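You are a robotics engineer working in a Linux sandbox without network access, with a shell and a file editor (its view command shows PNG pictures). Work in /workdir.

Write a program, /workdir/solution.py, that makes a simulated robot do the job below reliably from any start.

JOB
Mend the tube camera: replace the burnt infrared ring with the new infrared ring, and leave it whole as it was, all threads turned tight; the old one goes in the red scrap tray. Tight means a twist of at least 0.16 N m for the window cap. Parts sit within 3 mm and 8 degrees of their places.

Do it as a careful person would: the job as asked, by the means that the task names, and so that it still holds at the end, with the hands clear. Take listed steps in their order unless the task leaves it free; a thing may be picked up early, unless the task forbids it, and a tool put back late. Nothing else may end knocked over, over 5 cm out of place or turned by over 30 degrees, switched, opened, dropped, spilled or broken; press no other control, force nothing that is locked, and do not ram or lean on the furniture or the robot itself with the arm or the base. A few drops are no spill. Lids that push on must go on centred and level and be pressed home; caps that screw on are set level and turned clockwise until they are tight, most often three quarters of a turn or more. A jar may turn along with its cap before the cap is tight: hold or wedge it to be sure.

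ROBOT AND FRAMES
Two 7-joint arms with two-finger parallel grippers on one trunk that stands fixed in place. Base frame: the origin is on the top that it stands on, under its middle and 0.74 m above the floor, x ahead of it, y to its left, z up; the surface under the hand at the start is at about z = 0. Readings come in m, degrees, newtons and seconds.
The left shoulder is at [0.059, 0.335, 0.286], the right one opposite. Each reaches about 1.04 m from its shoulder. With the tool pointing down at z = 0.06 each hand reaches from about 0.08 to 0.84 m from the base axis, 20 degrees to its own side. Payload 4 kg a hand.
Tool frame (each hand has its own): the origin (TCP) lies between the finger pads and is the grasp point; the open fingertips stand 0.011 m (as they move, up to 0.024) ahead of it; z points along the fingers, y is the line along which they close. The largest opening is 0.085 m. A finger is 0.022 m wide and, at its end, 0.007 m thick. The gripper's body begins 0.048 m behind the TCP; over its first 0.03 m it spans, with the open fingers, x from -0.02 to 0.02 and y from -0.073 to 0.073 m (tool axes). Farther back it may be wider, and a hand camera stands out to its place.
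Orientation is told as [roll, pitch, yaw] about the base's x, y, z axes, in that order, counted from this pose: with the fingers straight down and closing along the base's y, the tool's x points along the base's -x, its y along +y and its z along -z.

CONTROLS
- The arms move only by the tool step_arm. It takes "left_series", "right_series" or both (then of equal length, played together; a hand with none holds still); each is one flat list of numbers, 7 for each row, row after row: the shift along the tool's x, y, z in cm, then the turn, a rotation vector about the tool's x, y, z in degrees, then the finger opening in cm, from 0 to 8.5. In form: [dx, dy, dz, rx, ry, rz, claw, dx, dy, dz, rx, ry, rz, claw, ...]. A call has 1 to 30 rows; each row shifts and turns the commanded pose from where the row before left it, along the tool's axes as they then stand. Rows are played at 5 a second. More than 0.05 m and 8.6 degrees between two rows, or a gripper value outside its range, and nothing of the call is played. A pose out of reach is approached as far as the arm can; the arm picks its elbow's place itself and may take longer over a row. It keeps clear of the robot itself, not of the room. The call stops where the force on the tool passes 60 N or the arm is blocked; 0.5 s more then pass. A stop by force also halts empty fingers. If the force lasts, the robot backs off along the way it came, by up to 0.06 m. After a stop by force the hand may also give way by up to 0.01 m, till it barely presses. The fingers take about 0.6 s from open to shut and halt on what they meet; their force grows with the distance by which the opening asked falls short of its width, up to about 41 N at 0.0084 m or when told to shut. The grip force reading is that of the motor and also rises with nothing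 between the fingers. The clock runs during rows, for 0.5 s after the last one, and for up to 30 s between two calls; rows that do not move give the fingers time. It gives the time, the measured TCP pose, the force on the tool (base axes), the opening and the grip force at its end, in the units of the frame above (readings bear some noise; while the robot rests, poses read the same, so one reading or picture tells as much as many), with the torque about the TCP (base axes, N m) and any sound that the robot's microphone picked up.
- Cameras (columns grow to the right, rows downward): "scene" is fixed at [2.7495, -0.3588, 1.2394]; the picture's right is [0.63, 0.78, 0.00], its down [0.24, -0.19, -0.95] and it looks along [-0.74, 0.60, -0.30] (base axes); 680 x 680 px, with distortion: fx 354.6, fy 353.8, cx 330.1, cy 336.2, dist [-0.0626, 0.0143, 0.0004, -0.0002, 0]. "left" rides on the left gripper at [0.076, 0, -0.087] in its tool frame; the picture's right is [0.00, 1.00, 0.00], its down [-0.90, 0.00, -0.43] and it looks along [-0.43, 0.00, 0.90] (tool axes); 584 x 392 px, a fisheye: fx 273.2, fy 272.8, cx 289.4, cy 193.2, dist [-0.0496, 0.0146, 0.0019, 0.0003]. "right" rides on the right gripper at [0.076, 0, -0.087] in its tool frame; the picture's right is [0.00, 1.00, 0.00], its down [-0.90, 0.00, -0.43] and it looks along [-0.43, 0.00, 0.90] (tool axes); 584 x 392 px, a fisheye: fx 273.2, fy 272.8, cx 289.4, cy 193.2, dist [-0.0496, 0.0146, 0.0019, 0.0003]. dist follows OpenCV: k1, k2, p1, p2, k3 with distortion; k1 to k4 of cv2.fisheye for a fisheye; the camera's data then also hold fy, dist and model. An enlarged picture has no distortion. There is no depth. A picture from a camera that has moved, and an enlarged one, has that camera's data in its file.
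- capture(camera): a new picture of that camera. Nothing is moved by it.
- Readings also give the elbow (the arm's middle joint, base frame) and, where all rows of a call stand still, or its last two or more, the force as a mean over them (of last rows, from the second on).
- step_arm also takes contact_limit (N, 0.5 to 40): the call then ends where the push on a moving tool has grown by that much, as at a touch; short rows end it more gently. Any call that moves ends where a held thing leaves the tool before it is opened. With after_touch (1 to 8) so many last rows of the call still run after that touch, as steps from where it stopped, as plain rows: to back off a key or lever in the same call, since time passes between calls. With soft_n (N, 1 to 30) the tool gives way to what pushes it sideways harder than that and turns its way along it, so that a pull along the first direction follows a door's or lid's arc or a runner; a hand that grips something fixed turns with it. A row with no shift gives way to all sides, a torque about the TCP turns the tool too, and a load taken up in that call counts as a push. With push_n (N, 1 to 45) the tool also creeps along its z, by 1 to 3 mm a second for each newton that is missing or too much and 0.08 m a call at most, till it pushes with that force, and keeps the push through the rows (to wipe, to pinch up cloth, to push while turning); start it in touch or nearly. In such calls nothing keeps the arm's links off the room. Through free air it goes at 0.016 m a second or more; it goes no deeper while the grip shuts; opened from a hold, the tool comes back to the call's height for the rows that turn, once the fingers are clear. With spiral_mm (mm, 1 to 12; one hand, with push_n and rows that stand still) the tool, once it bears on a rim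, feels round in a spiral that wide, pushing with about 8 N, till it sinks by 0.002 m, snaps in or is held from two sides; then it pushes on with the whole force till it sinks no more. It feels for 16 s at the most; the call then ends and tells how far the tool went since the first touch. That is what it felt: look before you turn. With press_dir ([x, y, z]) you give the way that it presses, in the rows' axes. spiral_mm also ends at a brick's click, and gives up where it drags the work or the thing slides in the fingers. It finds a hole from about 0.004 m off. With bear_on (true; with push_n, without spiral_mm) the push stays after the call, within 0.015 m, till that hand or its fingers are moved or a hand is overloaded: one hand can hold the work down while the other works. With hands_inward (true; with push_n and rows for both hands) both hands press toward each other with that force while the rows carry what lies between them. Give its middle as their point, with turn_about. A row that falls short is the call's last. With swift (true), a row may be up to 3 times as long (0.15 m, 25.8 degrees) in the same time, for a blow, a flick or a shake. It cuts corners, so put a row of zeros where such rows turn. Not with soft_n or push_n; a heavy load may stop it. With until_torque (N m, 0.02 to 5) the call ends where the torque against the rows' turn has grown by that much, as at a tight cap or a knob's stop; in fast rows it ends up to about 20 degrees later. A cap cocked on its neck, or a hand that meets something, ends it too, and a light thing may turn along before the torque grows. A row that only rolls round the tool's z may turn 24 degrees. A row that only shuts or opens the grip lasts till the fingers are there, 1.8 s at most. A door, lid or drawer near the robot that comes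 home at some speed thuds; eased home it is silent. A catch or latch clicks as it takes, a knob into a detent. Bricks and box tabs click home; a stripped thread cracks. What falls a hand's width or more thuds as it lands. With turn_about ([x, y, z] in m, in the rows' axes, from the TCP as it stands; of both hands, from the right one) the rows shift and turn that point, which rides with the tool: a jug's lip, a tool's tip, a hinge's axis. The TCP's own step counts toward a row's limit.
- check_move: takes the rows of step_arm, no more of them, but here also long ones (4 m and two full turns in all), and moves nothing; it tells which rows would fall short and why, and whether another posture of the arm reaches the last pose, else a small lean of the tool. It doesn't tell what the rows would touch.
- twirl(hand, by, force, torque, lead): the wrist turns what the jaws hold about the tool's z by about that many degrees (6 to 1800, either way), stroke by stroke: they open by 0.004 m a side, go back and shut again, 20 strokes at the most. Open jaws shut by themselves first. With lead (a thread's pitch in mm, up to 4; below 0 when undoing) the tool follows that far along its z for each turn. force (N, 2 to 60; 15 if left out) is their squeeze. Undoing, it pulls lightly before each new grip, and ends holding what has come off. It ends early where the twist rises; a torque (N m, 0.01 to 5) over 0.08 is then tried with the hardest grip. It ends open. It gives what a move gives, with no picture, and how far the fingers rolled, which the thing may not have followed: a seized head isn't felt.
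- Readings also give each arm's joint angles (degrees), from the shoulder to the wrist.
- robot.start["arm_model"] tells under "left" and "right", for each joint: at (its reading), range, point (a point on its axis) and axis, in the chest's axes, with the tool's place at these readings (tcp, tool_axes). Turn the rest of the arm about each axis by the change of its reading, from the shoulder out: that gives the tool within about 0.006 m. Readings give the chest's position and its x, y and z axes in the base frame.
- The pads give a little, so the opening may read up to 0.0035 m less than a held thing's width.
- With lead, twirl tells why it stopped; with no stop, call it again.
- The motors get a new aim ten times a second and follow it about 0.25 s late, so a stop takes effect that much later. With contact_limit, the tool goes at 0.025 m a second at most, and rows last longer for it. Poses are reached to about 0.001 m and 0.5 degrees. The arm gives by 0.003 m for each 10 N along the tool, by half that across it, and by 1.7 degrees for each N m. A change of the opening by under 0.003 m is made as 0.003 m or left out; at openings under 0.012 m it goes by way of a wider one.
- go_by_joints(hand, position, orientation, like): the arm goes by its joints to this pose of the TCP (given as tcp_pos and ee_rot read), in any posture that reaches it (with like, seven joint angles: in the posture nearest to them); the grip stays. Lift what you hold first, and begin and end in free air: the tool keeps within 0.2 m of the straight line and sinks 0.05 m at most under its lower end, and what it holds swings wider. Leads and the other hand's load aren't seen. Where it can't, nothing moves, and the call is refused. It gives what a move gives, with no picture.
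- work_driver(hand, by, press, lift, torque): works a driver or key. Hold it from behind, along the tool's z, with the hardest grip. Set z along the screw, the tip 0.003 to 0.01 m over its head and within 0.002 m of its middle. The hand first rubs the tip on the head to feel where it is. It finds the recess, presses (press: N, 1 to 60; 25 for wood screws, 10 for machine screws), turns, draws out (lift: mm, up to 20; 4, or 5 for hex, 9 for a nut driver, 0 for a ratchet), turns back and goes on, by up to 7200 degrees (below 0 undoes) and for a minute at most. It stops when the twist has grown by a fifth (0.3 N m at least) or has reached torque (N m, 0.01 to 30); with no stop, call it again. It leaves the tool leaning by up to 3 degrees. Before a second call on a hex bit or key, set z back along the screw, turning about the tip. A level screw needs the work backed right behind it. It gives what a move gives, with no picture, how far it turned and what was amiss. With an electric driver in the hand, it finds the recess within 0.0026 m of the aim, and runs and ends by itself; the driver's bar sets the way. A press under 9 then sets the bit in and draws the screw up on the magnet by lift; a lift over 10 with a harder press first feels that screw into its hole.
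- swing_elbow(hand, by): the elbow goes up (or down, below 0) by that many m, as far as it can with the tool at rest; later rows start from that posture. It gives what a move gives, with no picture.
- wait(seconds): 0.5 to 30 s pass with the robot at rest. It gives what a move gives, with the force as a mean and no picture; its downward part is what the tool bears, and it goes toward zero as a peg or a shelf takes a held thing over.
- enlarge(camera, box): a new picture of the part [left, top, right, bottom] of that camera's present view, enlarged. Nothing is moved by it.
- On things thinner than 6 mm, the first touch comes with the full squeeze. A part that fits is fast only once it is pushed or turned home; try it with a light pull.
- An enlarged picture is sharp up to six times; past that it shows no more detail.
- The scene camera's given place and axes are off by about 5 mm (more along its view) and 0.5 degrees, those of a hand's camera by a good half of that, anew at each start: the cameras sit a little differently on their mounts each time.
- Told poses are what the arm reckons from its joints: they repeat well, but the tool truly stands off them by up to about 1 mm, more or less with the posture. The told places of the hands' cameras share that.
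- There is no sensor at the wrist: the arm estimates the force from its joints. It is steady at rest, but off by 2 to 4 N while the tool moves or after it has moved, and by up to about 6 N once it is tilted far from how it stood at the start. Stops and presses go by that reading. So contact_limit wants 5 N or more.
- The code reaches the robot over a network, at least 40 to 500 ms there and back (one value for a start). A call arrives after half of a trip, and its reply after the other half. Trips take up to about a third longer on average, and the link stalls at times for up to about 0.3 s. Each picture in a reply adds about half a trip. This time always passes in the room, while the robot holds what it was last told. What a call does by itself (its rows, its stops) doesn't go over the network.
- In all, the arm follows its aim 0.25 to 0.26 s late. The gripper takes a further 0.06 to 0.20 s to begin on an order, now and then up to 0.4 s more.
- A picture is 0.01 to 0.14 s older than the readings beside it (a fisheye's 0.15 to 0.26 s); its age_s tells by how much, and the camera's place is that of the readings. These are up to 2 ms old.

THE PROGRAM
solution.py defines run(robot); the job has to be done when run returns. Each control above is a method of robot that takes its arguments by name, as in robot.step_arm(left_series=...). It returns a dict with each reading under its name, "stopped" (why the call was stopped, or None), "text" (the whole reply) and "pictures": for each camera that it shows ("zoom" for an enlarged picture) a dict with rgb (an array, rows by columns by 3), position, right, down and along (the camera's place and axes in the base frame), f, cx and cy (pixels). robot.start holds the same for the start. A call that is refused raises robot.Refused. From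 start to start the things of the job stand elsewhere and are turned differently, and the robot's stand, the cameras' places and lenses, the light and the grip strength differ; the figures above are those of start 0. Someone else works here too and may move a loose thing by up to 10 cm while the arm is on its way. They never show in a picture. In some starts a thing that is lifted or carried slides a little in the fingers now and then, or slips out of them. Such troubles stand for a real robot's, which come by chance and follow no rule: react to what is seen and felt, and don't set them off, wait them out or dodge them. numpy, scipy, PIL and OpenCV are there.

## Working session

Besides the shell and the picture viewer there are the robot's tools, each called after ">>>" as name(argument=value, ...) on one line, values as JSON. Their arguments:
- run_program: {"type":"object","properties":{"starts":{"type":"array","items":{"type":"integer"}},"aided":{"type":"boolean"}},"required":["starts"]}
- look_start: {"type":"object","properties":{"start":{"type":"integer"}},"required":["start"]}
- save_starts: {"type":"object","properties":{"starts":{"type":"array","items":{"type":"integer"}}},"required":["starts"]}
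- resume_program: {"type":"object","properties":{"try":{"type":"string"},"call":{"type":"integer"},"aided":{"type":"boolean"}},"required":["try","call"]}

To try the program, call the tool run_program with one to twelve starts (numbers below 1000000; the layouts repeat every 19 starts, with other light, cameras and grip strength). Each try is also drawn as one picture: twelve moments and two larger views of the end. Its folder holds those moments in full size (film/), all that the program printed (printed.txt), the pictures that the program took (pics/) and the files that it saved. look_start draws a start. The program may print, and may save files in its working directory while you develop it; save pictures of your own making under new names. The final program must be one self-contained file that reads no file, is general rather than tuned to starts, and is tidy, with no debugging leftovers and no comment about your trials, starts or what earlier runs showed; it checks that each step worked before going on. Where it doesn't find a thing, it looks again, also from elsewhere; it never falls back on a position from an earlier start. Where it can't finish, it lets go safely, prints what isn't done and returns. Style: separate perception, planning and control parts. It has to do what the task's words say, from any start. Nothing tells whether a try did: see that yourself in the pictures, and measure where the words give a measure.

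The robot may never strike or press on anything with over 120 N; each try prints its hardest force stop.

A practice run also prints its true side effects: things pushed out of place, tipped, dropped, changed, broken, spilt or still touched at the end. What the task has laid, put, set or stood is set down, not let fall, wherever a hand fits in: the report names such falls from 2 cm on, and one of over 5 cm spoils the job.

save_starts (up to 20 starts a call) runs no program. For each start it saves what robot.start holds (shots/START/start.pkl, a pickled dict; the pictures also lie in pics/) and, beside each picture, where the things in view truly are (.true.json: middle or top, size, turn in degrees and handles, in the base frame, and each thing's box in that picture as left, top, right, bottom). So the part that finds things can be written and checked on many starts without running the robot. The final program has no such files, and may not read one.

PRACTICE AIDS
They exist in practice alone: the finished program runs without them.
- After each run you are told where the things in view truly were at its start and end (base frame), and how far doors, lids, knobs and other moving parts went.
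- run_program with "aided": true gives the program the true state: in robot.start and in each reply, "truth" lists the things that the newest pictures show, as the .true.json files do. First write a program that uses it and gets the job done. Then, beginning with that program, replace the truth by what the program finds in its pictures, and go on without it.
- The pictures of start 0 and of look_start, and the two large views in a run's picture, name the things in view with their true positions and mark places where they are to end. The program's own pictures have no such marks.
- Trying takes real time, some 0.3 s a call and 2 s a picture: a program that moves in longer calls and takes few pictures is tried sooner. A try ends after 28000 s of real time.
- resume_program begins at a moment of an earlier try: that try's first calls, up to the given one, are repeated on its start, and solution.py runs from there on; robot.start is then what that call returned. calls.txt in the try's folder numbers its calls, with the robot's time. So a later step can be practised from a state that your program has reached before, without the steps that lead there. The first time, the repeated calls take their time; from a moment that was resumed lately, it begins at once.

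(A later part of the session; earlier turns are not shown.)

```bash
cd /workdir; d=$(ls -d runs/* | tail -1); sed -e 's/ j \[.*\] stop/ stop/' $d/printed.txt | cut -c1-700 ; tail -1 $d/calls.txt
```

```text
25 time: 444.8 | left_tcp_pos: [0.5531, -0.0521, 0.1407] | left_ee_rot: [-0.2, 0.0, 90.3] | left_ft_force: [-7.1, 3.6, 23.3] | left_mean force: [-6.35, 3.18, 21.29] | left_ft_torque: [0.02, 0.41, 0.0] | left_grip_width: 0.0589 | left_grasp_force: 40.2 | left_joint angles: [30.9, 52.0, -16.3, 57.7, 13.6, 71.8, 44.3] | left joints allow a turn about the tool's z of: [150.0, -250.0] | heard: snap | stops so far: 1, the hardest at 69 N
      sun shade [0.553, -0.052, 0.111] 29.0 0 [0.079, 0.143]
   after [0.5531, -0.0523, 0.1407] [-6.9, 3.6, 23.7]
   foot 0.0783 [-4.9, 1.4, 20.3] [2.9, -3.8, -1.2]
   foot 0.0783 [-4.3, 0.7, 17.0] [1.8, -0.7, -2.0]
   foot 0.0783 [-3.7, 0.3, 14.8] [3.2, -2.9, -2.0]
   foot 0.0783 [-4.3, 1.0, 12.5] [1.9, -2.8, -1.7]
   foot 0.0783 [-3.2, 0.3, 9.5] [1.8, -3.2, -0.6]
   foot 0.0784 [-2.7, -0.5, 6.1] [2.3, -2.0, -2.4]
      sun shade [0.553, -0.052, 0.111] 29.0 0 [0.079, 0.143]
go [ 0.5531 -0.0522  0.1208] t 452.4 p [0.553, -0.052, 0.1409] r [-0.2, 0.1, 90.3] F [-0.6, -2.8, 0.2] T [-0.1, 0.02, 0.05] w 0.0589 gf 40.4 stop stopped in row 3 (left hand): the force on the tool changed by as much as was asked; the commanded pose now lies on the row's line, as far along as the tool got
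35 time: 456.0 | left_tcp_pos: [0.553, -0.0541, 0.1313] | left_ee_rot: [-0.3, 0.3, 90.1] | left_ft_force: [-9.9, 3.0, 34.0] | left_mean force: [-7.93, 1.96, 27.3] | left_ft_torque: [0.1, 0.19, 0.05] | left_grip_width: 0.0582 | left_grasp_force: 39.3 | left_joint angles: [30.8, 52.5, -16.4, 58.6, 13.7, 70.2, 44.3] | left joints allow a turn about the tool's z of: [150.0, -250.0] | stops so far: 1, the hardest at 69 N
      sun shade [0.553, -0.053, 0.111] 32.0 0 [0.079, 0.143]
   after [0.5531, -0.0543, 0.1313] [-9.7, 2.7, 34.0]
   foot 0.0689 [-7.7, 2.1, 29.9] [2.1, 2.2, -2.8]
   foot 0.0689 [-7.3, 1.8, 28.1] [0.9, 0.3, -2.2]
   foot 0.0689 [-6.3, 1.1, 25.2] [5.0, -0.1, -2.7]
   foot 0.0689 [-5.3, 0.1, 22.0] [2.5, 1.9, -3.0]
   foot 0.0689 [-6.1, -0.8, 20.0] [3.6, -2.3, -1.9]
   foot 0.069 [-4.2, -0.9, 16.8] [4.1, -0.8, -2.5]
      sun shade [0.554, -0.054, 0.111] 31.0 0 [0.079, 0.143]
go [ 0.5531 -0.0544  0.1114] t 463.6 p [0.5529, -0.0542, 0.1315] r [-0.4, 0.5, 90.0] F [-2.6, 0.3, 1.2] T [-0.25, -0.2, -0.12] w 0.0579 gf 39.5 stop stopped in row 3 (left hand): the force on the tool changed by as much as was asked; the commanded pose now lies on the row's line, as far along as the tool got
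45 time: 467.2 | left_tcp_pos: [0.554, -0.0581, 0.1152] | left_ee_rot: [-0.5, 0.9, 90.0] | left_ft_force: [-11.5, 5.6, 42.8] | left_mean force: [-10.72, 5.82, 32.86] | left_ft_torque: [0.28, 0.6, 0.19] | left_grip_width: 0.0579 | left_grasp_force: 40.2 | left_joint angles: [30.8, 53.5, -16.4, 59.7, 13.8, 67.6, 44.1] | left joints allow a turn about the tool's z of: [150.0, -250.0] | stops so far: 1, the hardest at 69 N
      sun shade [0.554, -0.054, 0.111] 34.0 0 [0.079, 0.143]
   after [0.554, -0.0582, 0.1152] [-11.4, 5.5, 42.7]
   foot 0.0528 [-10.0, 3.6, 40.0] [7.6, -0.6, -3.1]
   foot 0.0528 [-10.8, 3.6, 38.5] [4.6, 1.3, -3.4]
   foot 0.0528 [-8.3, 3.3, 34.3] [3.7, -0.6, -2.2]
   foot 0.0528 [-8.3, 2.3, 32.1] [8.0, -0.1, -3.0]
   foot 0.0528 [-6.7, 1.3, 28.7] [4.5, 1.6, -2.8]
   foot 0.0528 [-6.4, 0.8, 26.9] [6.0, -2.5, -1.9]
      sun shade [0.555, -0.055, 0.111] 33.0 0 [0.079, 0.143]
go [ 0.5543 -0.0588  0.0952] t 474.8 p [0.5538, -0.0584, 0.1155] r [-0.2, 0.9, 89.8] F [-3.5, -0.2, 3.0] T [0.15, -0.06, 0.01] w 0.0579 gf 39.7 stop stopped in row 3 (left hand): the force on the tool changed by as much as was asked; the commanded pose now lies on the row's line, as far along as the tool got
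251 474.8 s step_arm
```

```bash
cd /workdir; cat > dev/vw.py <<'EOF'
import numpy as np, cv2, json
def load(path):
    d=json.load(open(path.replace('.png','.json'))); d['rgb']=cv2.imread(path)[:,:,::-1].copy(); return d
def project(p,P):
    A=np.array([p['right'],p['down'],p['along']]); q=(P-np.array(p['position']))@A.T
    x,y,z=q[...,0],q[...,1],q[...,2]
    if p.get('model')=='fisheye':
        r=np.hypot(x,y)+1e-12; t=np.arctan2(r,z); k=p['dist']; s=t*(1+k[0]*t**2+k[1]*t**4+k[2]*t**6+k[3]*t**8)/r
    else: s=1/z
    return p['cx']+p['f']*x*s, p['cy']+p.get('fy',p['f'])*y*s
def plan(p,x0,x1,y0,y1,z,res):
    X,Y=np.meshgrid(np.arange(x0,x1,res),np.arange(y0,y1,res),indexing='ij')
    u,v=project(p,np.dstack([X,Y,np.full_like(X,z)]))
    return cv2.remap(p['rgb'],u.astype('f4'),v.astype('f4'),cv2.INTER_LINEAR)
EOF
python3 -c "
import sys; sys.path.insert(0,'dev')
from vw import *
ims=[]
for s in (0,2,7,8,9,13,14,17):
    m=plan(load(f'shots/{s}/pics/000_right.png'),0.1,0.8,-0.8,0.6,0.009,0.002).copy()
    for x in np.arange(0.2,0.8,0.1): cv2.line(m,(0,int((x-0.1)/0.002)),(8,int((x-0.1)/0.002)),(255,255,0)); cv2.putText(m,'%.1f'%x,(10,int((x-0.1)/0.002)+4),0,0.35,(255,255,0))
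    for y in np.arange(-0.7,0.6,0.1): cv2.putText(m,'|%.1f'%y,(int((y+0.8)/0.002),340),0,0.35,(255,255,0))
    cv2.putText(m,str(s),(340,15),0,0.5,(255,0,0),2); ims.append(m[:350,:700])
cv2.imwrite('/tmp/a.png',np.vstack([np.hstack(ims[i:i+2]) for i in range(0,8,2)])[:,:,::-1])
"
```

```text
(no output)
```

View /tmp/a.png

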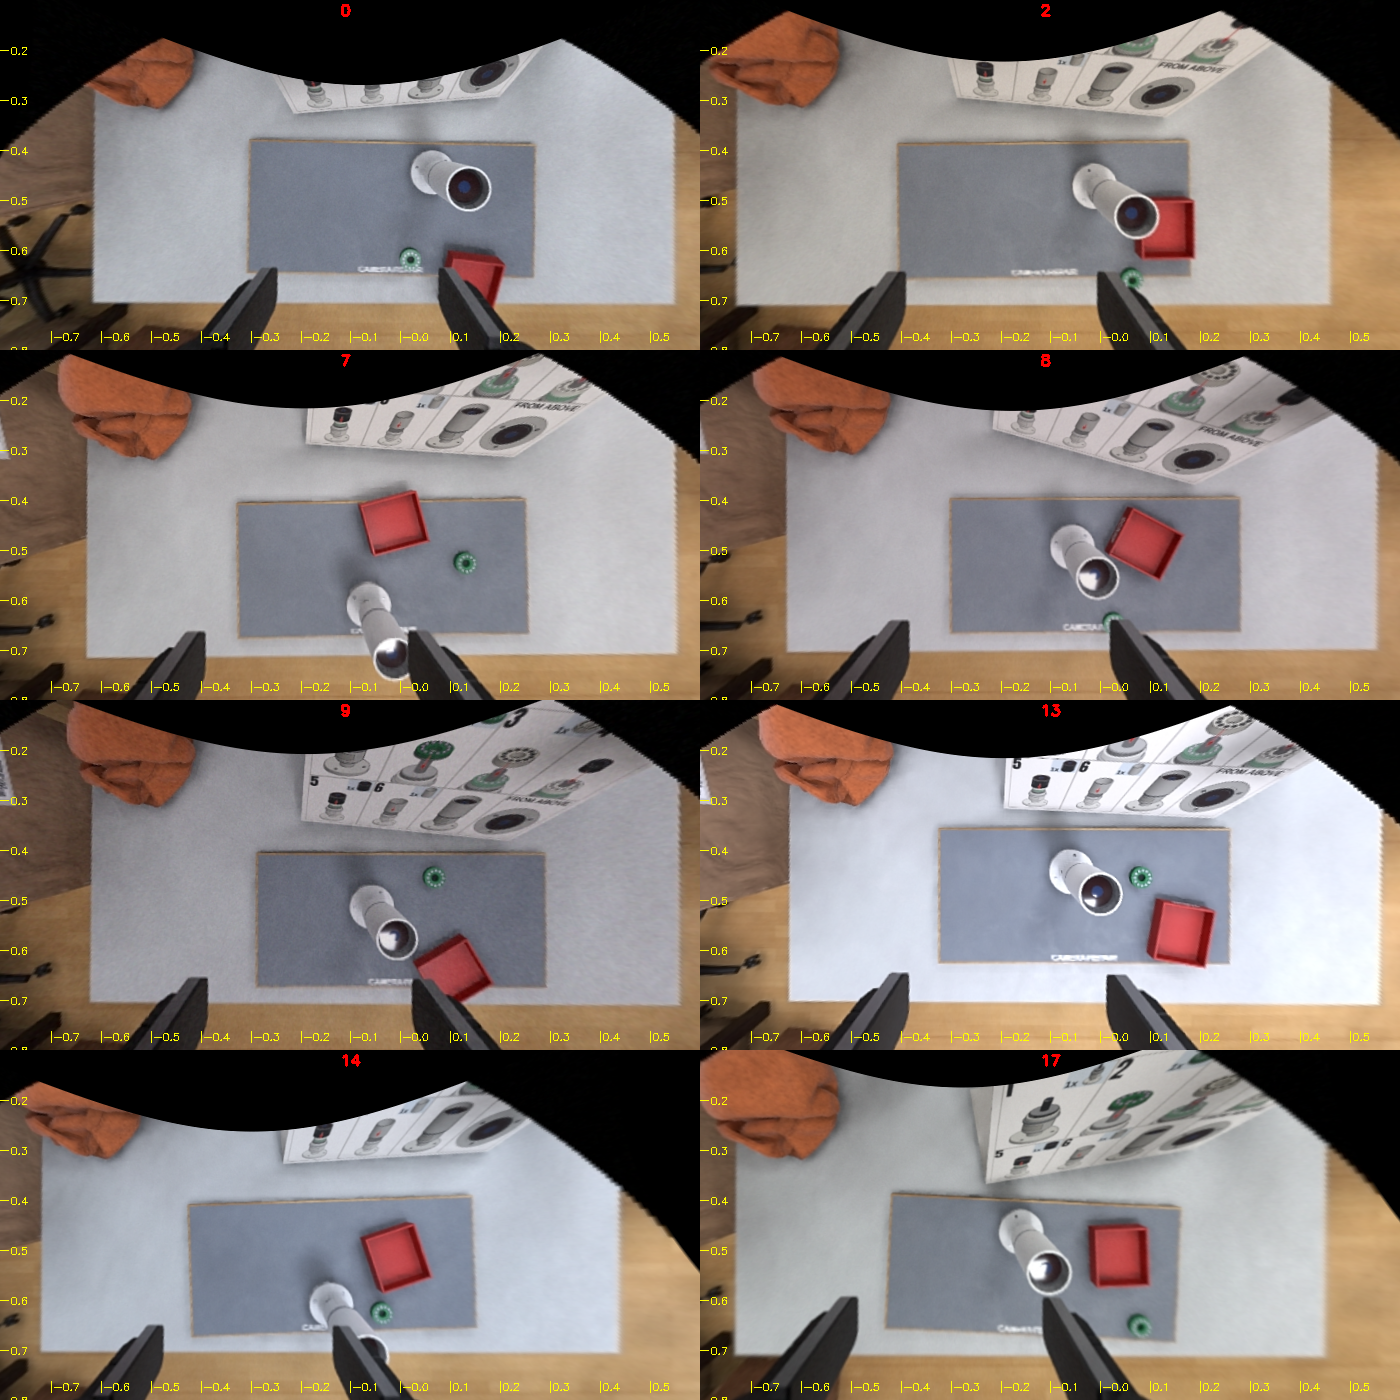

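```bash
cd /workdir; cat > dev/meas.py <<'EOF'
import sys; sys.path.insert(0,'dev')
from vw import *
items=[('runs/008_start3/pics/122_zoom.png',(0.61,0.05,0.018)),('runs/008_start3/pics/100_zoom.png',(0.48,0.13,0.020)),('runs/008_start3/pics/145_zoom.png',(0.631,0.12,0.017)),
('runs/008_start3/pics/127_zoom.png',(0.552,-0.048,0.125)),('runs/010_start3/pics/218_zoom.png',(0.554,-0.052,0.174)),('runs/011_start3/pics/245_zoom.png',(0.553,-0.05,0.2015))]
ims=[]
for f,c in items:
    m=plan(load(f),c[0]-0.04,c[0]+0.04,c[1]-0.04,c[1]+0.04,c[2],0.00016)[:500,:500]
    m=(255*(m/255.)**0.7).astype('u1').copy()
    for k in range(0,500,25): cv2.line(m,(k,0),(k,6),(255,255,0)); cv2.line(m,(0,k),(6,k),(255,255,0))
    ims.append(m)
cv2.imwrite('/tmp/a.png',np.vstack([np.hstack(ims[:3]),np.hstack(ims[3:])])[:,:,::-1])
EOF
python3 dev/meas.py
```

```text
(no output)
```

View /tmp/a.png

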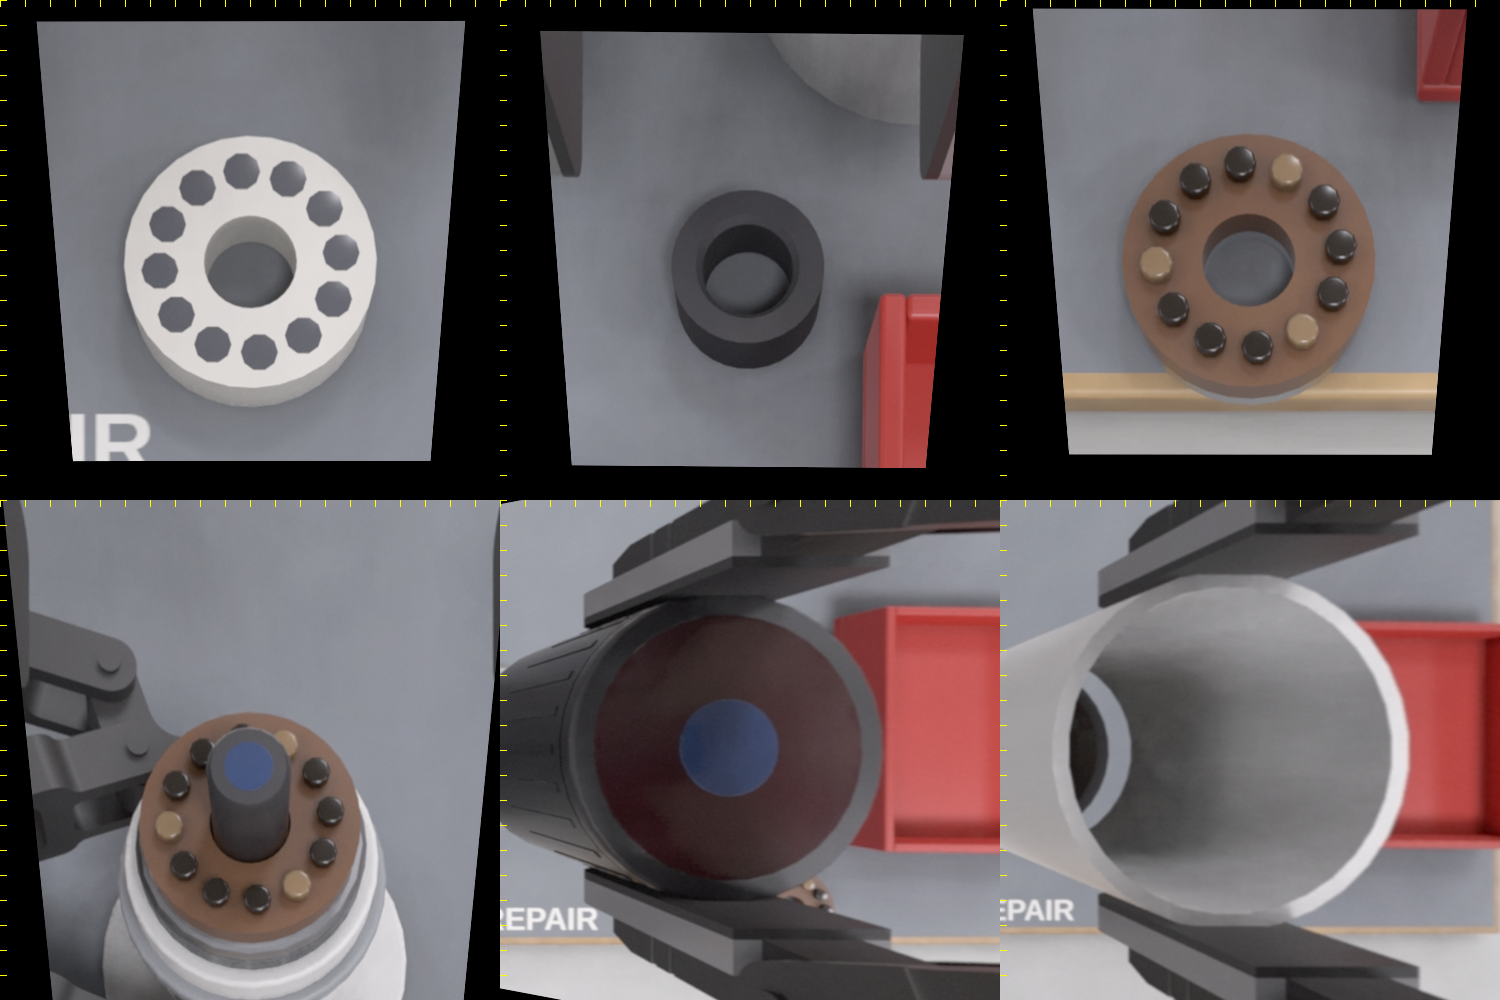

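```bash
mkdir -p /workdir/src; cd /workdir; cat > src/a_head.py <<'EOF'
"""Mend the tube camera.

The right hand holds the camera's body from the side. The left hand takes off
the sun shade, the window cap, the lens collar and the lamp diffuser, lays the
burnt infrared ring in the scrap tray, and builds the camera up again round the
new ring. Lengths are in metres and angles in degrees, in the base frame.
"""
from dataclasses import dataclass

import cv2
import numpy as np
from scipy.optimize import least_squares
from scipy.spatial.transform import Rotation

MM = 0.001
UP = np.array([0.0, 0.0, 1.0])


# =============================================================================
# The things of the job
# =============================================================================

@dataclass(frozen=True)
class Part:
    """A round part that stands on its foot. Its place is the middle of that foot."""
    name: str
    radius: float
    height: float
    seat: float            # its foot over the tube camera's foot, when built in
    circles: tuple         # edges that show: (radius, height, "all", "near" or "far" half)
    face: tuple            # (radius, height) of a circle on which it has its tint
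    tint: str
    bite: float = 0.0      # the fingertips over its foot, when it is held
    squeeze: float = 0.0   # by how much the opening asked falls short of its width
    lamps: bool = False    # it bears the circle of lamps or of their windows


RING_CIRCLES = ((20.5 * MM, 8 * MM, "all"), (7.5 * MM, 8 * MM, "all"))
SHADE = Part("sun shade", 29.5 * MM, 64 * MM, 70 * MM,
             ((29.5 * MM, 64 * MM, "all"), (26.8 * MM, 64 * MM, "all")),
             (28.2 * MM, 64 * MM), "light", 39 * MM, 12 * MM)
CAP = Part("window cap", 26 * MM, 43 * MM, 80 * MM,
           ((22 * MM, 43 * MM, "all"), (8.15 * MM, 43 * MM, "all"), (26 * MM, 42 * MM, "far")),
           (23.5 * MM, 43 * MM), "dark", 18 * MM, 7 * MM)
COLLAR = Part("lens collar", 12.5 * MM, 11 * MM, 108 * MM,
              ((12.5 * MM, 11 * MM, "all"), (12.5 * MM, 0.0, "near"), (8.5 * MM, 11 * MM, "far")),
              (10.5 * MM, 11 * MM), "dark", 2 * MM, 2 * MM)
DIFFUSER = Part("lamp diffuser", 20.5 * MM, 9 * MM, 99 * MM,
                ((20.5 * MM, 9 * MM, "all"), (7.5 * MM, 9 * MM, "all")),
                (9.8 * MM, 9 * MM), "light", 1.5 * MM, 6 * MM, True)
OLD_RING = Part("burnt infrared ring", 20.5 * MM, 11 * MM, 88 * MM, RING_CIRCLES,
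                (9.5 * MM, 8 * MM), "brown", 2 * MM, 6 * MM, True)
NEW_RING = Part("new infrared ring", 20.5 * MM, 11 * MM, 88 * MM, RING_CIRCLES,
                (9.5 * MM, 8 * MM), "green", 2 * MM, 6 * MM, True)
LENS = Part("lens", 6.6 * MM, 0.0, 116 * MM, ((4.1 * MM, 0.0, "all"),), (2.5 * MM, 0.0), "any")

BOARD_TOP = 9 * MM          # things stand on the job board, or on the table at 0
FLANGE_RADIUS = 43 * MM
TRAY_SIZE = (0.10, 0.11)
TRAY_HEIGHT = 22 * MM
LAMP_RADIUS = 15 * MM
LAMP_COUNT = 12


class Trouble(Exception):
    """A step did not work out."""


def heading(degrees):
    """Level unit vectors at these angles from the base's x."""
    a = np.radians(degrees)
    return np.stack([np.cos(a), np.sin(a), np.zeros_like(a)], axis=-1)


def at_height(point, z):
    return np.array([point[0], point[1], z])


def gap(a, b):
    """Level distance between points."""
    return np.linalg.norm(np.asarray(a)[..., :2] - np.asarray(b)[..., :2], axis=-1)


def wrap(angle, period=360.0):
    return (angle + period / 2) % period - period / 2

EOF
cat > src/b_perc.py <<'EOF'

# =============================================================================
# Perception
# =============================================================================

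class View:
    """A picture of a hand's camera, plain (fisheye) or enlarged (pinhole)."""

    def __init__(self, picture, mount_error=0.0):
        self.image = cv2.GaussianBlur(np.asarray(picture["rgb"], np.float32), (0, 0), 0.7)
        self.eye = np.asarray(picture["position"], float) + mount_error
        self.axes = np.array([picture["right"], picture["down"], picture["along"]], float)
        self.focal = (picture["f"], picture.get("fy", picture["f"]))
        self.middle = (picture["cx"], picture["cy"])
        self.fisheye = picture["dist"] if picture.get("model") == "fisheye" else None

    def colours(self, points):
        """The colours in which an array (rows, columns, 3) of points shows; black outside."""
        u, v = project(points, self.eye, self.axes, self.focal, self.middle, self.fisheye)
        return cv2.remap(self.image, u.astype(np.float32), v.astype(np.float32), cv2.INTER_LINEAR)

    def plan(self, xs, ys, z):
        """The picture as a map of the level plane at height z: rows along x, columns along y."""
        x, y = np.meshgrid(xs, ys, indexing="ij")
        return self.colours(np.dstack([x, y, np.full_like(x, z)]))

    def onto_level(self, point, z):
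        """Where the line of sight through a point meets the height z."""
        return self.eye + (point - self.eye) * (z - self.eye[2]) / (point[2] - self.eye[2])


def project(points, eye, axes, focal, middle, fisheye):
    q = (points - eye) @ axes.T
    if fisheye is None:
        scale = 1 / np.maximum(q[..., 2], 1e-6)
    else:
        r = np.hypot(q[..., 0], q[..., 1]) + 1e-12
        t = np.arctan2(r, q[..., 2])
        scale = t * np.polyval([*fisheye[::-1], 1.0], t * t) / r
    return middle[0] + focal[0] * q[..., 0] * scale, middle[1] + focal[1] * q[..., 1] * scale


@dataclass
class Fix:
    """Where a part was seen."""
    foot: np.ndarray
    axis: np.ndarray
    support: float         # the share of its edges that showed
    lamp_angle: float = 0.0


def circle_angles(view, foot, side, count):
    """Directions, in degrees, of the part of a circle that shows from this view."""
    if side == "all":
        return np.linspace(0, 360, count, endpoint=False)
    to_eye = view.eye - foot
    middle = np.degrees(np.arctan2(to_eye[1], to_eye[0])) + (0 if side == "near" else 180)
    return middle + np.linspace(-70, 70, max(count * 2 // 5, 4))


def slopes(plan, blur):
    """Relative change of each colour from cell to cell, along x and along y."""
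    tone = cv2.GaussianBlur(np.log(plan + 25), (0, 0), blur)
    return np.gradient(tone, axis=0), np.gradient(tone, axis=1)


def outline_match(view, part, xs, ys, z, circles):
    """For each cell of a map: how well edges follow the part's circles if its foot is there."""
    cell = xs[1] - xs[0]
    reach = int(part.radius / cell) + 2
    wide_xs = xs[0] + cell * np.arange(-reach, len(xs) + reach)
    wide_ys = ys[0] + cell * np.arange(-reach, len(ys) + reach)
    middle = np.array([xs.mean(), ys.mean(), z])
    total, count = 0.0, 0
    for height in {circle[1] for circle in circles}:
        gx, gy = slopes(view.plan(wide_xs, wide_ys, z + height), 1.0)
        strength = (gx * gx + gy * gy).sum(axis=2) + 0.03 ** 2
        field = ((gx * gx - gy * gy).sum(axis=2) / strength, 2 * (gx * gy).sum(axis=2) / strength)
        kernels = np.zeros((2, 2 * reach + 1, 2 * reach + 1), np.float32)
        for radius, _, side in (circle for circle in circles if circle[1] == height):
            angles = circle_angles(view, middle, side, int(12 * radius / cell))
            i, j = np.rint(reach + heading(angles)[:, :2] * radius / cell).astype(int).T
            for kernel, weights in zip(kernels, heading(2 * angles).T):
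                np.add.at(kernel, (i, j), weights)
            count += len(angles)
        total = total + sum(cv2.filter2D(f, -1, k) for f, k in zip(field, kernels))
    return total[reach:-reach, reach:-reach] / count


def edge_points(view, foot, frame, circle, width):
    """The strongest edge across a circle, all along it: (points, whether each is a true edge)."""
    radius, height, side = circle
    angles = circle_angles(view, foot, side, int(np.clip(radius / (0.25 * MM), 32, 96)))
    out, along = heading(angles) @ frame.T, heading(angles + 90) @ frame.T
    step = 0.1 * MM
    across = np.arange(-width - 2 * step, width + 2.5 * step, step)
    lines = foot + height * frame[:, 2] + out[:, None] * (radius + across)[None, :, None]
    profile = np.mean([view.colours(lines + s * MM * along[:, None]) for s in (-0.5, -0.25, 0, 0.25, 0.5)], axis=0)
    profile = cv2.GaussianBlur(profile, (9, 1), 1.3, borderType=cv2.BORDER_REPLICATE)
    change = np.linalg.norm(profile[:, 2:] - profile[:, :-2], axis=2)
    rows, peak = np.arange(len(angles)), 1 + change[:, 1:-1].argmax(axis=1)
    before, top, after = (change[rows, peak + k] for k in (-1, 0, 1))
    bend = np.minimum(before - 2 * top + after, -1e-6)
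    shift = across[peak + 1] + step * np.clip(0.5 * (before - after) / bend, -0.5, 0.5)
    real = (top >= np.maximum(before, after)) & (top > 0.018 * (profile.mean(axis=(1, 2)) + 25))
    return foot + height * frame[:, 2] + out * (radius + shift)[:, None], real


def fit_part(view, part, foot, free_height=True, free_lean=False):
    """Refine a part's place, and if asked its lean, until its circles lie on the picture's edges."""
    free = np.array([True, True, free_height, free_lean, free_lean])
    state = np.array([*(foot / MM), 0.0, 0.0])

    def unpack(values):
        full = state.copy()
        full[free] = values
        return full[:3] * MM, Rotation.from_rotvec([full[3], full[4], 0], degrees=True).as_matrix()

    def misses(values, rays, radii, heights):
        place, frame = unpack(values)
        middles = place + heights[:, None] * frame[:, 2] - view.eye
        hits = rays * ((middles @ frame[:, 2]) / (rays @ frame[:, 2]))[:, None]
        return (np.linalg.norm(hits - middles, axis=1) - radii) / MM

    support = 0.0
    for width in (1.3 * MM, 1.0 * MM, 0.7 * MM):
        found = [edge_points(view, *unpack(state[free]), circle, width) for circle in part.circles]
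        real = np.concatenate([flags for _, flags in found])
        if real.sum() < 12:
            return Fix(foot, UP, 0.0)
        rays = np.concatenate([points for points, _ in found])[real] - view.eye
        sizes = np.concatenate([[circle[:2]] * len(flags) for circle, (_, flags) in zip(part.circles, found)])[real]
        result = least_squares(misses, state[free], args=(rays, *sizes.T), loss="cauchy", f_scale=0.15)
        state[free] = result.x
        support = np.sum(np.abs(result.fun) < 0.28) / len(real)
    place, frame = unpack(state[free])
    return Fix(place, frame[:, 2], support)


def tint_at(view, part, foot):
    """The name of the colour of a part's face, if it stands there."""
    around = heading(np.linspace(0, 360, 60, endpoint=False))[None]
    top = foot + part.face[1] * UP
    face = np.median(view.colours(top + around * part.face[0])[0], axis=0) + 10
    ground = np.percentile(view.colours(top + around * (part.radius + 12 * MM))[0].mean(axis=1), 70) + 10
    red, green, blue = np.log(face)
    if green - max(red, blue) > 0.10:
        return "green"
    if red - green > 0.7:
        return "red"
    if red - blue > 0.28 and red - green > 0.15:
        return "brown"
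    return "dark" if face.mean() < 0.7 * ground else "light"


def lamp_angle(view, part, foot):
    """Direction of one of the evenly spaced lamps (or their windows) on a ring."""
    angles = np.arange(0, 360, 2.0)
    top = foot + part.height * UP
    face = np.median(view.colours(foot + part.face[1] * UP + heading(angles)[None] * part.face[0])[0], axis=0)
    unlike = np.linalg.norm(view.colours(top + heading(angles)[None] * LAMP_RADIUS)[0] - face, axis=1)
    wave = np.sum(np.minimum(unlike, np.percentile(unlike, 75)) * np.exp(1j * LAMP_COUNT * np.radians(angles)))
    return np.degrees(np.angle(wave)) / LAMP_COUNT


def measure_part(view, part, guess, spread, rise, free_lean=False):
    """A part's place in an enlarged picture, up to spread aside and rise over or under the guess."""
    cell = 0.5 * MM
    steps = np.arange(-spread, spread + cell / 2, cell)
    top = guess + part.height * UP
    layers = int(np.ceil(rise / (0.03 * (view.eye[2] - top[2]))))
    starts = []
    for z in guess[2] + np.linspace(-rise, rise, 2 * layers + 1):
        middle = view.onto_level(top, z + part.height)
        match = outline_match(view, part, middle[0] + steps, middle[1] + steps, z, part.circles)
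        i, j = np.unravel_index(match.argmax(), match.shape)
        starts.append((match[i, j], np.array([middle[0] + steps[i], middle[1] + steps[j], z])))
    start = max(starts, key=lambda entry: entry[0])[1]
    fix = fit_part(view, part, start, rise > 0, free_lean)
    if fix.support < 0.5 or part.tint not in ("any", tint_at(view, part, fix.foot)):
        return None
    if part.lamps:
        fix.lamp_angle = lamp_angle(view, part, fix.foot)
    return fix


TABLE_XS = np.arange(0.28, 0.76, MM)
TABLE_YS = np.arange(-0.42, 0.46, MM)


def likely_places(view, part, z, count=3):
    """The places in a wide picture that look most like the part with its foot at height z."""
    circles = [circle for circle in part.circles if circle[2] == "all"]
    if part is CAP:
        circles.append((CAP.radius, CAP.height, "all"))
    match = outline_match(view, part, TABLE_XS, TABLE_YS, z, circles)
    peaks = np.argwhere((match == cv2.dilate(match, np.ones((25, 25)))) & (match > 0.25))
    places = []
    for i, j in sorted(peaks, key=lambda peak: -match[tuple(peak)])[:40]:
        foot = np.array([TABLE_XS[i], TABLE_YS[j], z])
        if tint_at(view, part, foot) == part.tint:
            places.append((match[i, j], foot))
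    return places[:count]


@dataclass
class Tray:
    middle: np.ndarray     # of its rim
    turn: float            # direction of its long sides


def find_tray(view, tolerance):
    """The red patch that has the tray's size, to within a share of tolerance."""
    z = BOARD_TOP + TRAY_HEIGHT
    tone = np.log(view.plan(TABLE_XS, TABLE_YS, z) + 10)
    red = (tone[..., 0] - tone[..., 1] > 0.4) & (tone[..., 1] - tone[..., 2] < 0.2)
    red = cv2.morphologyEx(red.astype(np.uint8), cv2.MORPH_OPEN, np.ones((3, 3)))
    red = cv2.morphologyEx(red, cv2.MORPH_CLOSE, np.ones((9, 9)))
    best = None
    for contour in cv2.findContours(red, cv2.RETR_EXTERNAL, cv2.CHAIN_APPROX_NONE)[0]:
        (j, i), (width, length), angle = cv2.minAreaRect(contour)
        error = np.abs(np.sort([width, length]) * MM / TRAY_SIZE - 1).max()
        if error < tolerance and cv2.contourArea(contour) > 0.5 * width * length:
            tolerance = error
            best = Tray(np.array([TABLE_XS[0] + i * MM, TABLE_YS[0] + j * MM, z]),
                        90 - angle if width > length else -angle)
    return best


def bare_ground(view):
    """A map of where the view shows plain grey board or table, with no edge and nothing on it."""
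    plan = view.plan(TABLE_XS, TABLE_YS, BOARD_TOP / 2)
    gx, gy = slopes(plan, 2.5)
    tone = cv2.GaussianBlur(np.log(plan + 10), (0, 0), 1.5)
    taken = np.sqrt((gx * gx + gy * gy).sum(axis=2)) > 0.016
    taken |= (tone[..., 0] - tone[..., 2] > 0.18) | (tone.mean(axis=2) < np.log(72))
    return cv2.dilate(taken.astype(np.uint8), np.ones((7, 7))) == 0

EOF
cat > dev/t1.py <<'EOF'
import sys,pickle,json,time
exec(open('src/a_head.py').read()+open('src/b_perc.py').read())
ims=[]
for s in range(19):
    d=pickle.load(open(f'shots/{s}/start.pkl','rb'))
    T={}
    for c in ['scene','right','left']:
        for t in json.load(open(f'shots/{s}/pics/000_{c}.true.json'))['things']:
            if 'centre' in t: T[t['name']]=t
    g=0
    for c in ('left','right'):
        v=View(d['pictures'][c]); out=f'{s} {c[0]}'
        for part,z in ((SHADE,0.079),(NEW_RING,0.009),(COLLAR,0.009),(DIFFUSER,0.009),(CAP,0.009)):
            t0=time.time(); L=likely_places(v,part,z)
            out+=' | '+part.name[:6]+' '+' '.join('%.2f(%d)'%(m,gap(f,T[part.name]['centre'])*1000) if part.name in T and part is not CAP else '%.2f'%m for m,f in L)
        tr=find_tray(v,0.35); t=T['red scrap tray']
        out+=' | tray '+('%d %d'%(gap(tr.middle,t['centre'])*1000,wrap(tr.turn-t['yaw']-90,180)) if tr else '-')
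        print(out); g=g|bare_ground(v)
    ims.append(cv2.resize(g.astype('u1')*255,None,fx=0.35,fy=0.35,interpolation=cv2.INTER_AREA))
print(time.time()-t0)
ims.append(ims[0]*0)
cv2.imwrite('/tmp/a.png',np.vstack([np.hstack(ims[i:i+4]) for i in range(0,20,4)]))
EOF
python3 dev/t1.py
```

```text
0 l | sun sh 0.91(3) 0.61(64) 0.44(191) | new in  | lens c 0.43 0.41 0.37 | lamp d 0.32 0.31 0.30 | window 0.53 0.28 0.26 | tray 11 0
0 r | sun sh 0.96(2) 0.68(53) 0.33(480) | new in  | lens c 0.38 0.38 0.31 | lamp d 0.70 0.34 0.30 | window 0.49 0.27 0.26 | tray 32 55
1 l | sun sh 0.62(1) 0.52(86) 0.39(85) | new in 0.69(0) | lens c 0.85 0.43 0.43 | lamp d 0.26 | window 0.73 0.31 0.30 | tray 8 0
1 r | sun sh 0.86(2) 0.49(63) 0.42(238) | new in 0.67(5) | lens c 0.45 0.42 0.32 | lamp d 0.52 | window 0.30 0.29 0.25 | tray 8 0
2 l | sun sh 0.71(7) 0.49(79) 0.33(76) | new in 0.62(4) | lens c 0.48 0.47 0.43 | lamp d 0.28 0.26 0.26 | window 0.69 0.29 0.28 | tray 5 -1
2 r | sun sh 0.93(3) 0.51(69) 0.44(285) | new in 0.53(4) | lens c 0.49 0.47 0.47 | lamp d 0.28 0.26 0.25 | window 0.63 0.31 0.27 | tray 6 -1
3 l | sun sh 0.74(6) 0.55(99) 0.52(331) | new in 0.73(3) | lens c 0.74 0.47 0.43 | lamp d 0.28 0.28 0.26 | window 0.68 0.57 0.28 | tray 9 0
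3 r | sun sh 0.54(3) 0.52(80) 0.38(282) | new in 0.78(1) | lens c 0.53 0.50 0.48 | lamp d 0.28 0.26 0.26 | window 0.43 0.30 0.28 | tray 11 0
4 l | sun sh 0.87(2) 0.52(84) 0.40(293) | new in 0.69(4) | lens c 0.43 0.41 0.39 | lamp d 0.26 | window 0.66 0.28 0.27 | tray 3 0
4 r | sun sh 0.90(2) 0.53(54) 0.47(221) | new in 0.63(3) | lens c 0.44 0.43 0.37 | lamp d 0.55 0.26 | window 0.31 0.28 0.27 | tray 10 0
5 l | sun sh 0.83(6) 0.66(92) 0.36(265) | new in 0.76(5) | lens c 0.50 0.47 0.46 | lamp d 0.29 0.28 0.28 | window 0.58 0.28 0.26 | tray 11 0
5 r | sun sh 0.70(2) 0.55(68) 0.32(241) | new in 0.62(4) | lens c 0.45 0.43 0.33 | lamp d 0.40 0.36 0.26 | window 0.29 0.27 0.27 | tray 10 0
6 l | sun sh 0.87(8) 0.70(110) 0.34(59) | new in 0.62(5) | lens c 0.47 0.42 0.40 | lamp d 0.26 0.26 | window 0.55 0.28 | tray 6 0
6 r | sun sh 0.82(3) 0.50(61) 0.47(178) | new in  | lens c 0.49 0.48 0.48 | lamp d 0.54 0.26 0.25 | window 0.55 0.31 0.29 | tray 12 0
7 l | sun sh 0.47(104) 0.32(316) 0.30(394) | new in  | lens c 0.43 0.42 0.41 | lamp d 0.88 0.29 0.28 | window 0.29 0.28 0.27 | tray 3 0
7 r | sun sh 0.62(2) 0.44(83) 0.37(328) | new in 0.61(4) | lens c 0.49 0.42 0.39 | lamp d 0.40 0.28 0.27 | window 0.37 0.34 0.29 | tray 3 0
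8 l | sun sh 0.89(1) 0.67(99) 0.40(54) | new in  | lens c 0.88 0.46 0.46 | lamp d 0.34 0.32 0.28 | window 0.58 0.27 0.25 | tray 3 0
8 r | sun sh 0.87(4) 0.52(62) 0.36(211) | new in  | lens c 0.54 0.49 0.47 | lamp d 0.56 0.29 0.29 | window 0.31 0.30 0.26 | tray 11 0
9 l | sun sh 0.89(7) 0.54(92) 0.41(228) | new in 0.71(1) | lens c 0.49 0.46 0.43 | lamp d 0.39 0.27 0.26 | window 0.67 0.34 0.27 | tray 12 0
9 r | sun sh 0.88(1) 0.48(60) 0.32(204) | new in 0.59(5) | lens c 0.53 0.50 0.46 | lamp d 0.57 0.37 0.29 | window 0.28 | tray 7 89
10 l | sun sh 0.48(85) 0.33(312) 0.33(308) | new in 0.90(2) | lens c 0.46 0.45 0.45 | lamp d 0.90 0.27 0.26 | window 0.53 0.31 0.30 | tray 4 0
10 r | sun sh 0.55(1) 0.53(75) 0.34(266) | new in 0.56(5) | lens c 0.50 0.42 0.41 | lamp d 0.46 0.26 0.26 | window 0.28 0.28 0.28 | tray 5 0
11 l | sun sh 0.90(3) 0.64(73) 0.39(126) | new in 0.69(1) | lens c 0.44 0.42 0.38 | lamp d 0.28 0.27 0.27 | window 0.56 0.37 0.30 | tray 5 0
11 r | sun sh 0.93(6) 0.59(71) 0.31(102) | new in  | lens c 0.40 0.36 0.35 | lamp d 0.30 0.27 0.27 | window 0.64 0.40 0.28 | tray 22 -90
12 l | sun sh 0.48(100) 0.43(323) 0.36(330) | new in 0.66(2) | lens c 0.48 0.46 0.44 | lamp d 0.39 0.31 0.28 | window 0.48 0.32 0.27 | tray 10 0
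12 r | sun sh 0.60(88) 0.34(291) 0.33(306) | new in  | lens c 0.52 0.48 0.48 | lamp d 0.31 0.27 0.27 | window 0.33 0.30 0.25 | tray 17 0
13 l | sun sh 0.89(4) 0.65(85) 0.43(267) | new in 0.70(4) | lens c 0.55 0.42 0.42 | lamp d 0.29 0.29 0.28 | window 0.61 0.38 0.28 | tray 6 0
13 r | sun sh 0.91(4) 0.56(52) 0.35(124) | new in 0.63(6) | lens c 0.48 0.48 0.47 | lamp d 0.40 0.37 0.30 | window 0.45 0.31 0.29 | tray 5 89
14 l | sun sh 0.86(4) 0.58(111) 0.34(61) | new in 0.68(5) | lens c 0.64 0.44 0.42 | lamp d 0.31 0.27 | window 0.61 0.27 0.27 | tray 3 0
14 r | sun sh 0.63(91) 0.37(362) 0.36(297) | new in  | lens c 0.51 0.44 0.35 | lamp d 0.61 0.36 0.33 | window 0.48 0.35 0.27 | tray 13 0
15 l | sun sh 0.89(1) 0.66(93) 0.38(466) | new in 0.75(0) | lens c 0.49 0.45 0.44 | lamp d 0.32 0.29 0.26 | window 0.64 0.28 0.27 | tray 7 0
15 r | sun sh 0.94(7) 0.67(61) 0.40(149) | new in 0.49(6) | lens c 0.49 0.42 0.40 | lamp d 0.29 0.27 0.26 | window 0.48 0.34 0.28 | tray 17 89
16 l | sun sh 0.74(8) 0.51(76) 0.32(315) | new in  | lens c 0.46 0.45 0.31 | lamp d 0.62 0.29 0.26 | window 0.68 0.30 0.28 | tray 2 0
16 r | sun sh 0.86(2) 0.55(53) 0.41(214) | new in 0.61(5) | lens c 0.47 0.46 0.36 | lamp d 0.53 0.29 | window 0.52 0.30 0.29 | tray 3 0
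17 l | sun sh 0.89(1) 0.66(78) 0.32(290) | new in 0.89(4) | lens c 0.41 0.41 0.40 | lamp d 0.26 | window 0.55 | tray 2 0
17 r | sun sh 0.87(9) 0.54(65) 0.35(61) | new in 0.55(11) | lens c 0.49 0.43 0.30 | lamp d 0.50 0.29 0.28 | window 0.34 0.32 0.27 | tray 10 -1
18 l | sun sh 0.86(4) 0.59(80) 0.53(295) | new in 0.71(5) | lens c 0.54 0.45 0.44 | lamp d 0.29 | window 0.58 0.57 0.30 | tray 6 0
18 r | sun sh 0.51(84) 0.49(4) 0.39(61) | new in 0.58(7) | lens c 0.84 0.51 0.48 | lamp d 0.57 0.38 0.28 | window 0.50 0.27 0.26 | tray 15 0
0.23238062858581543
```

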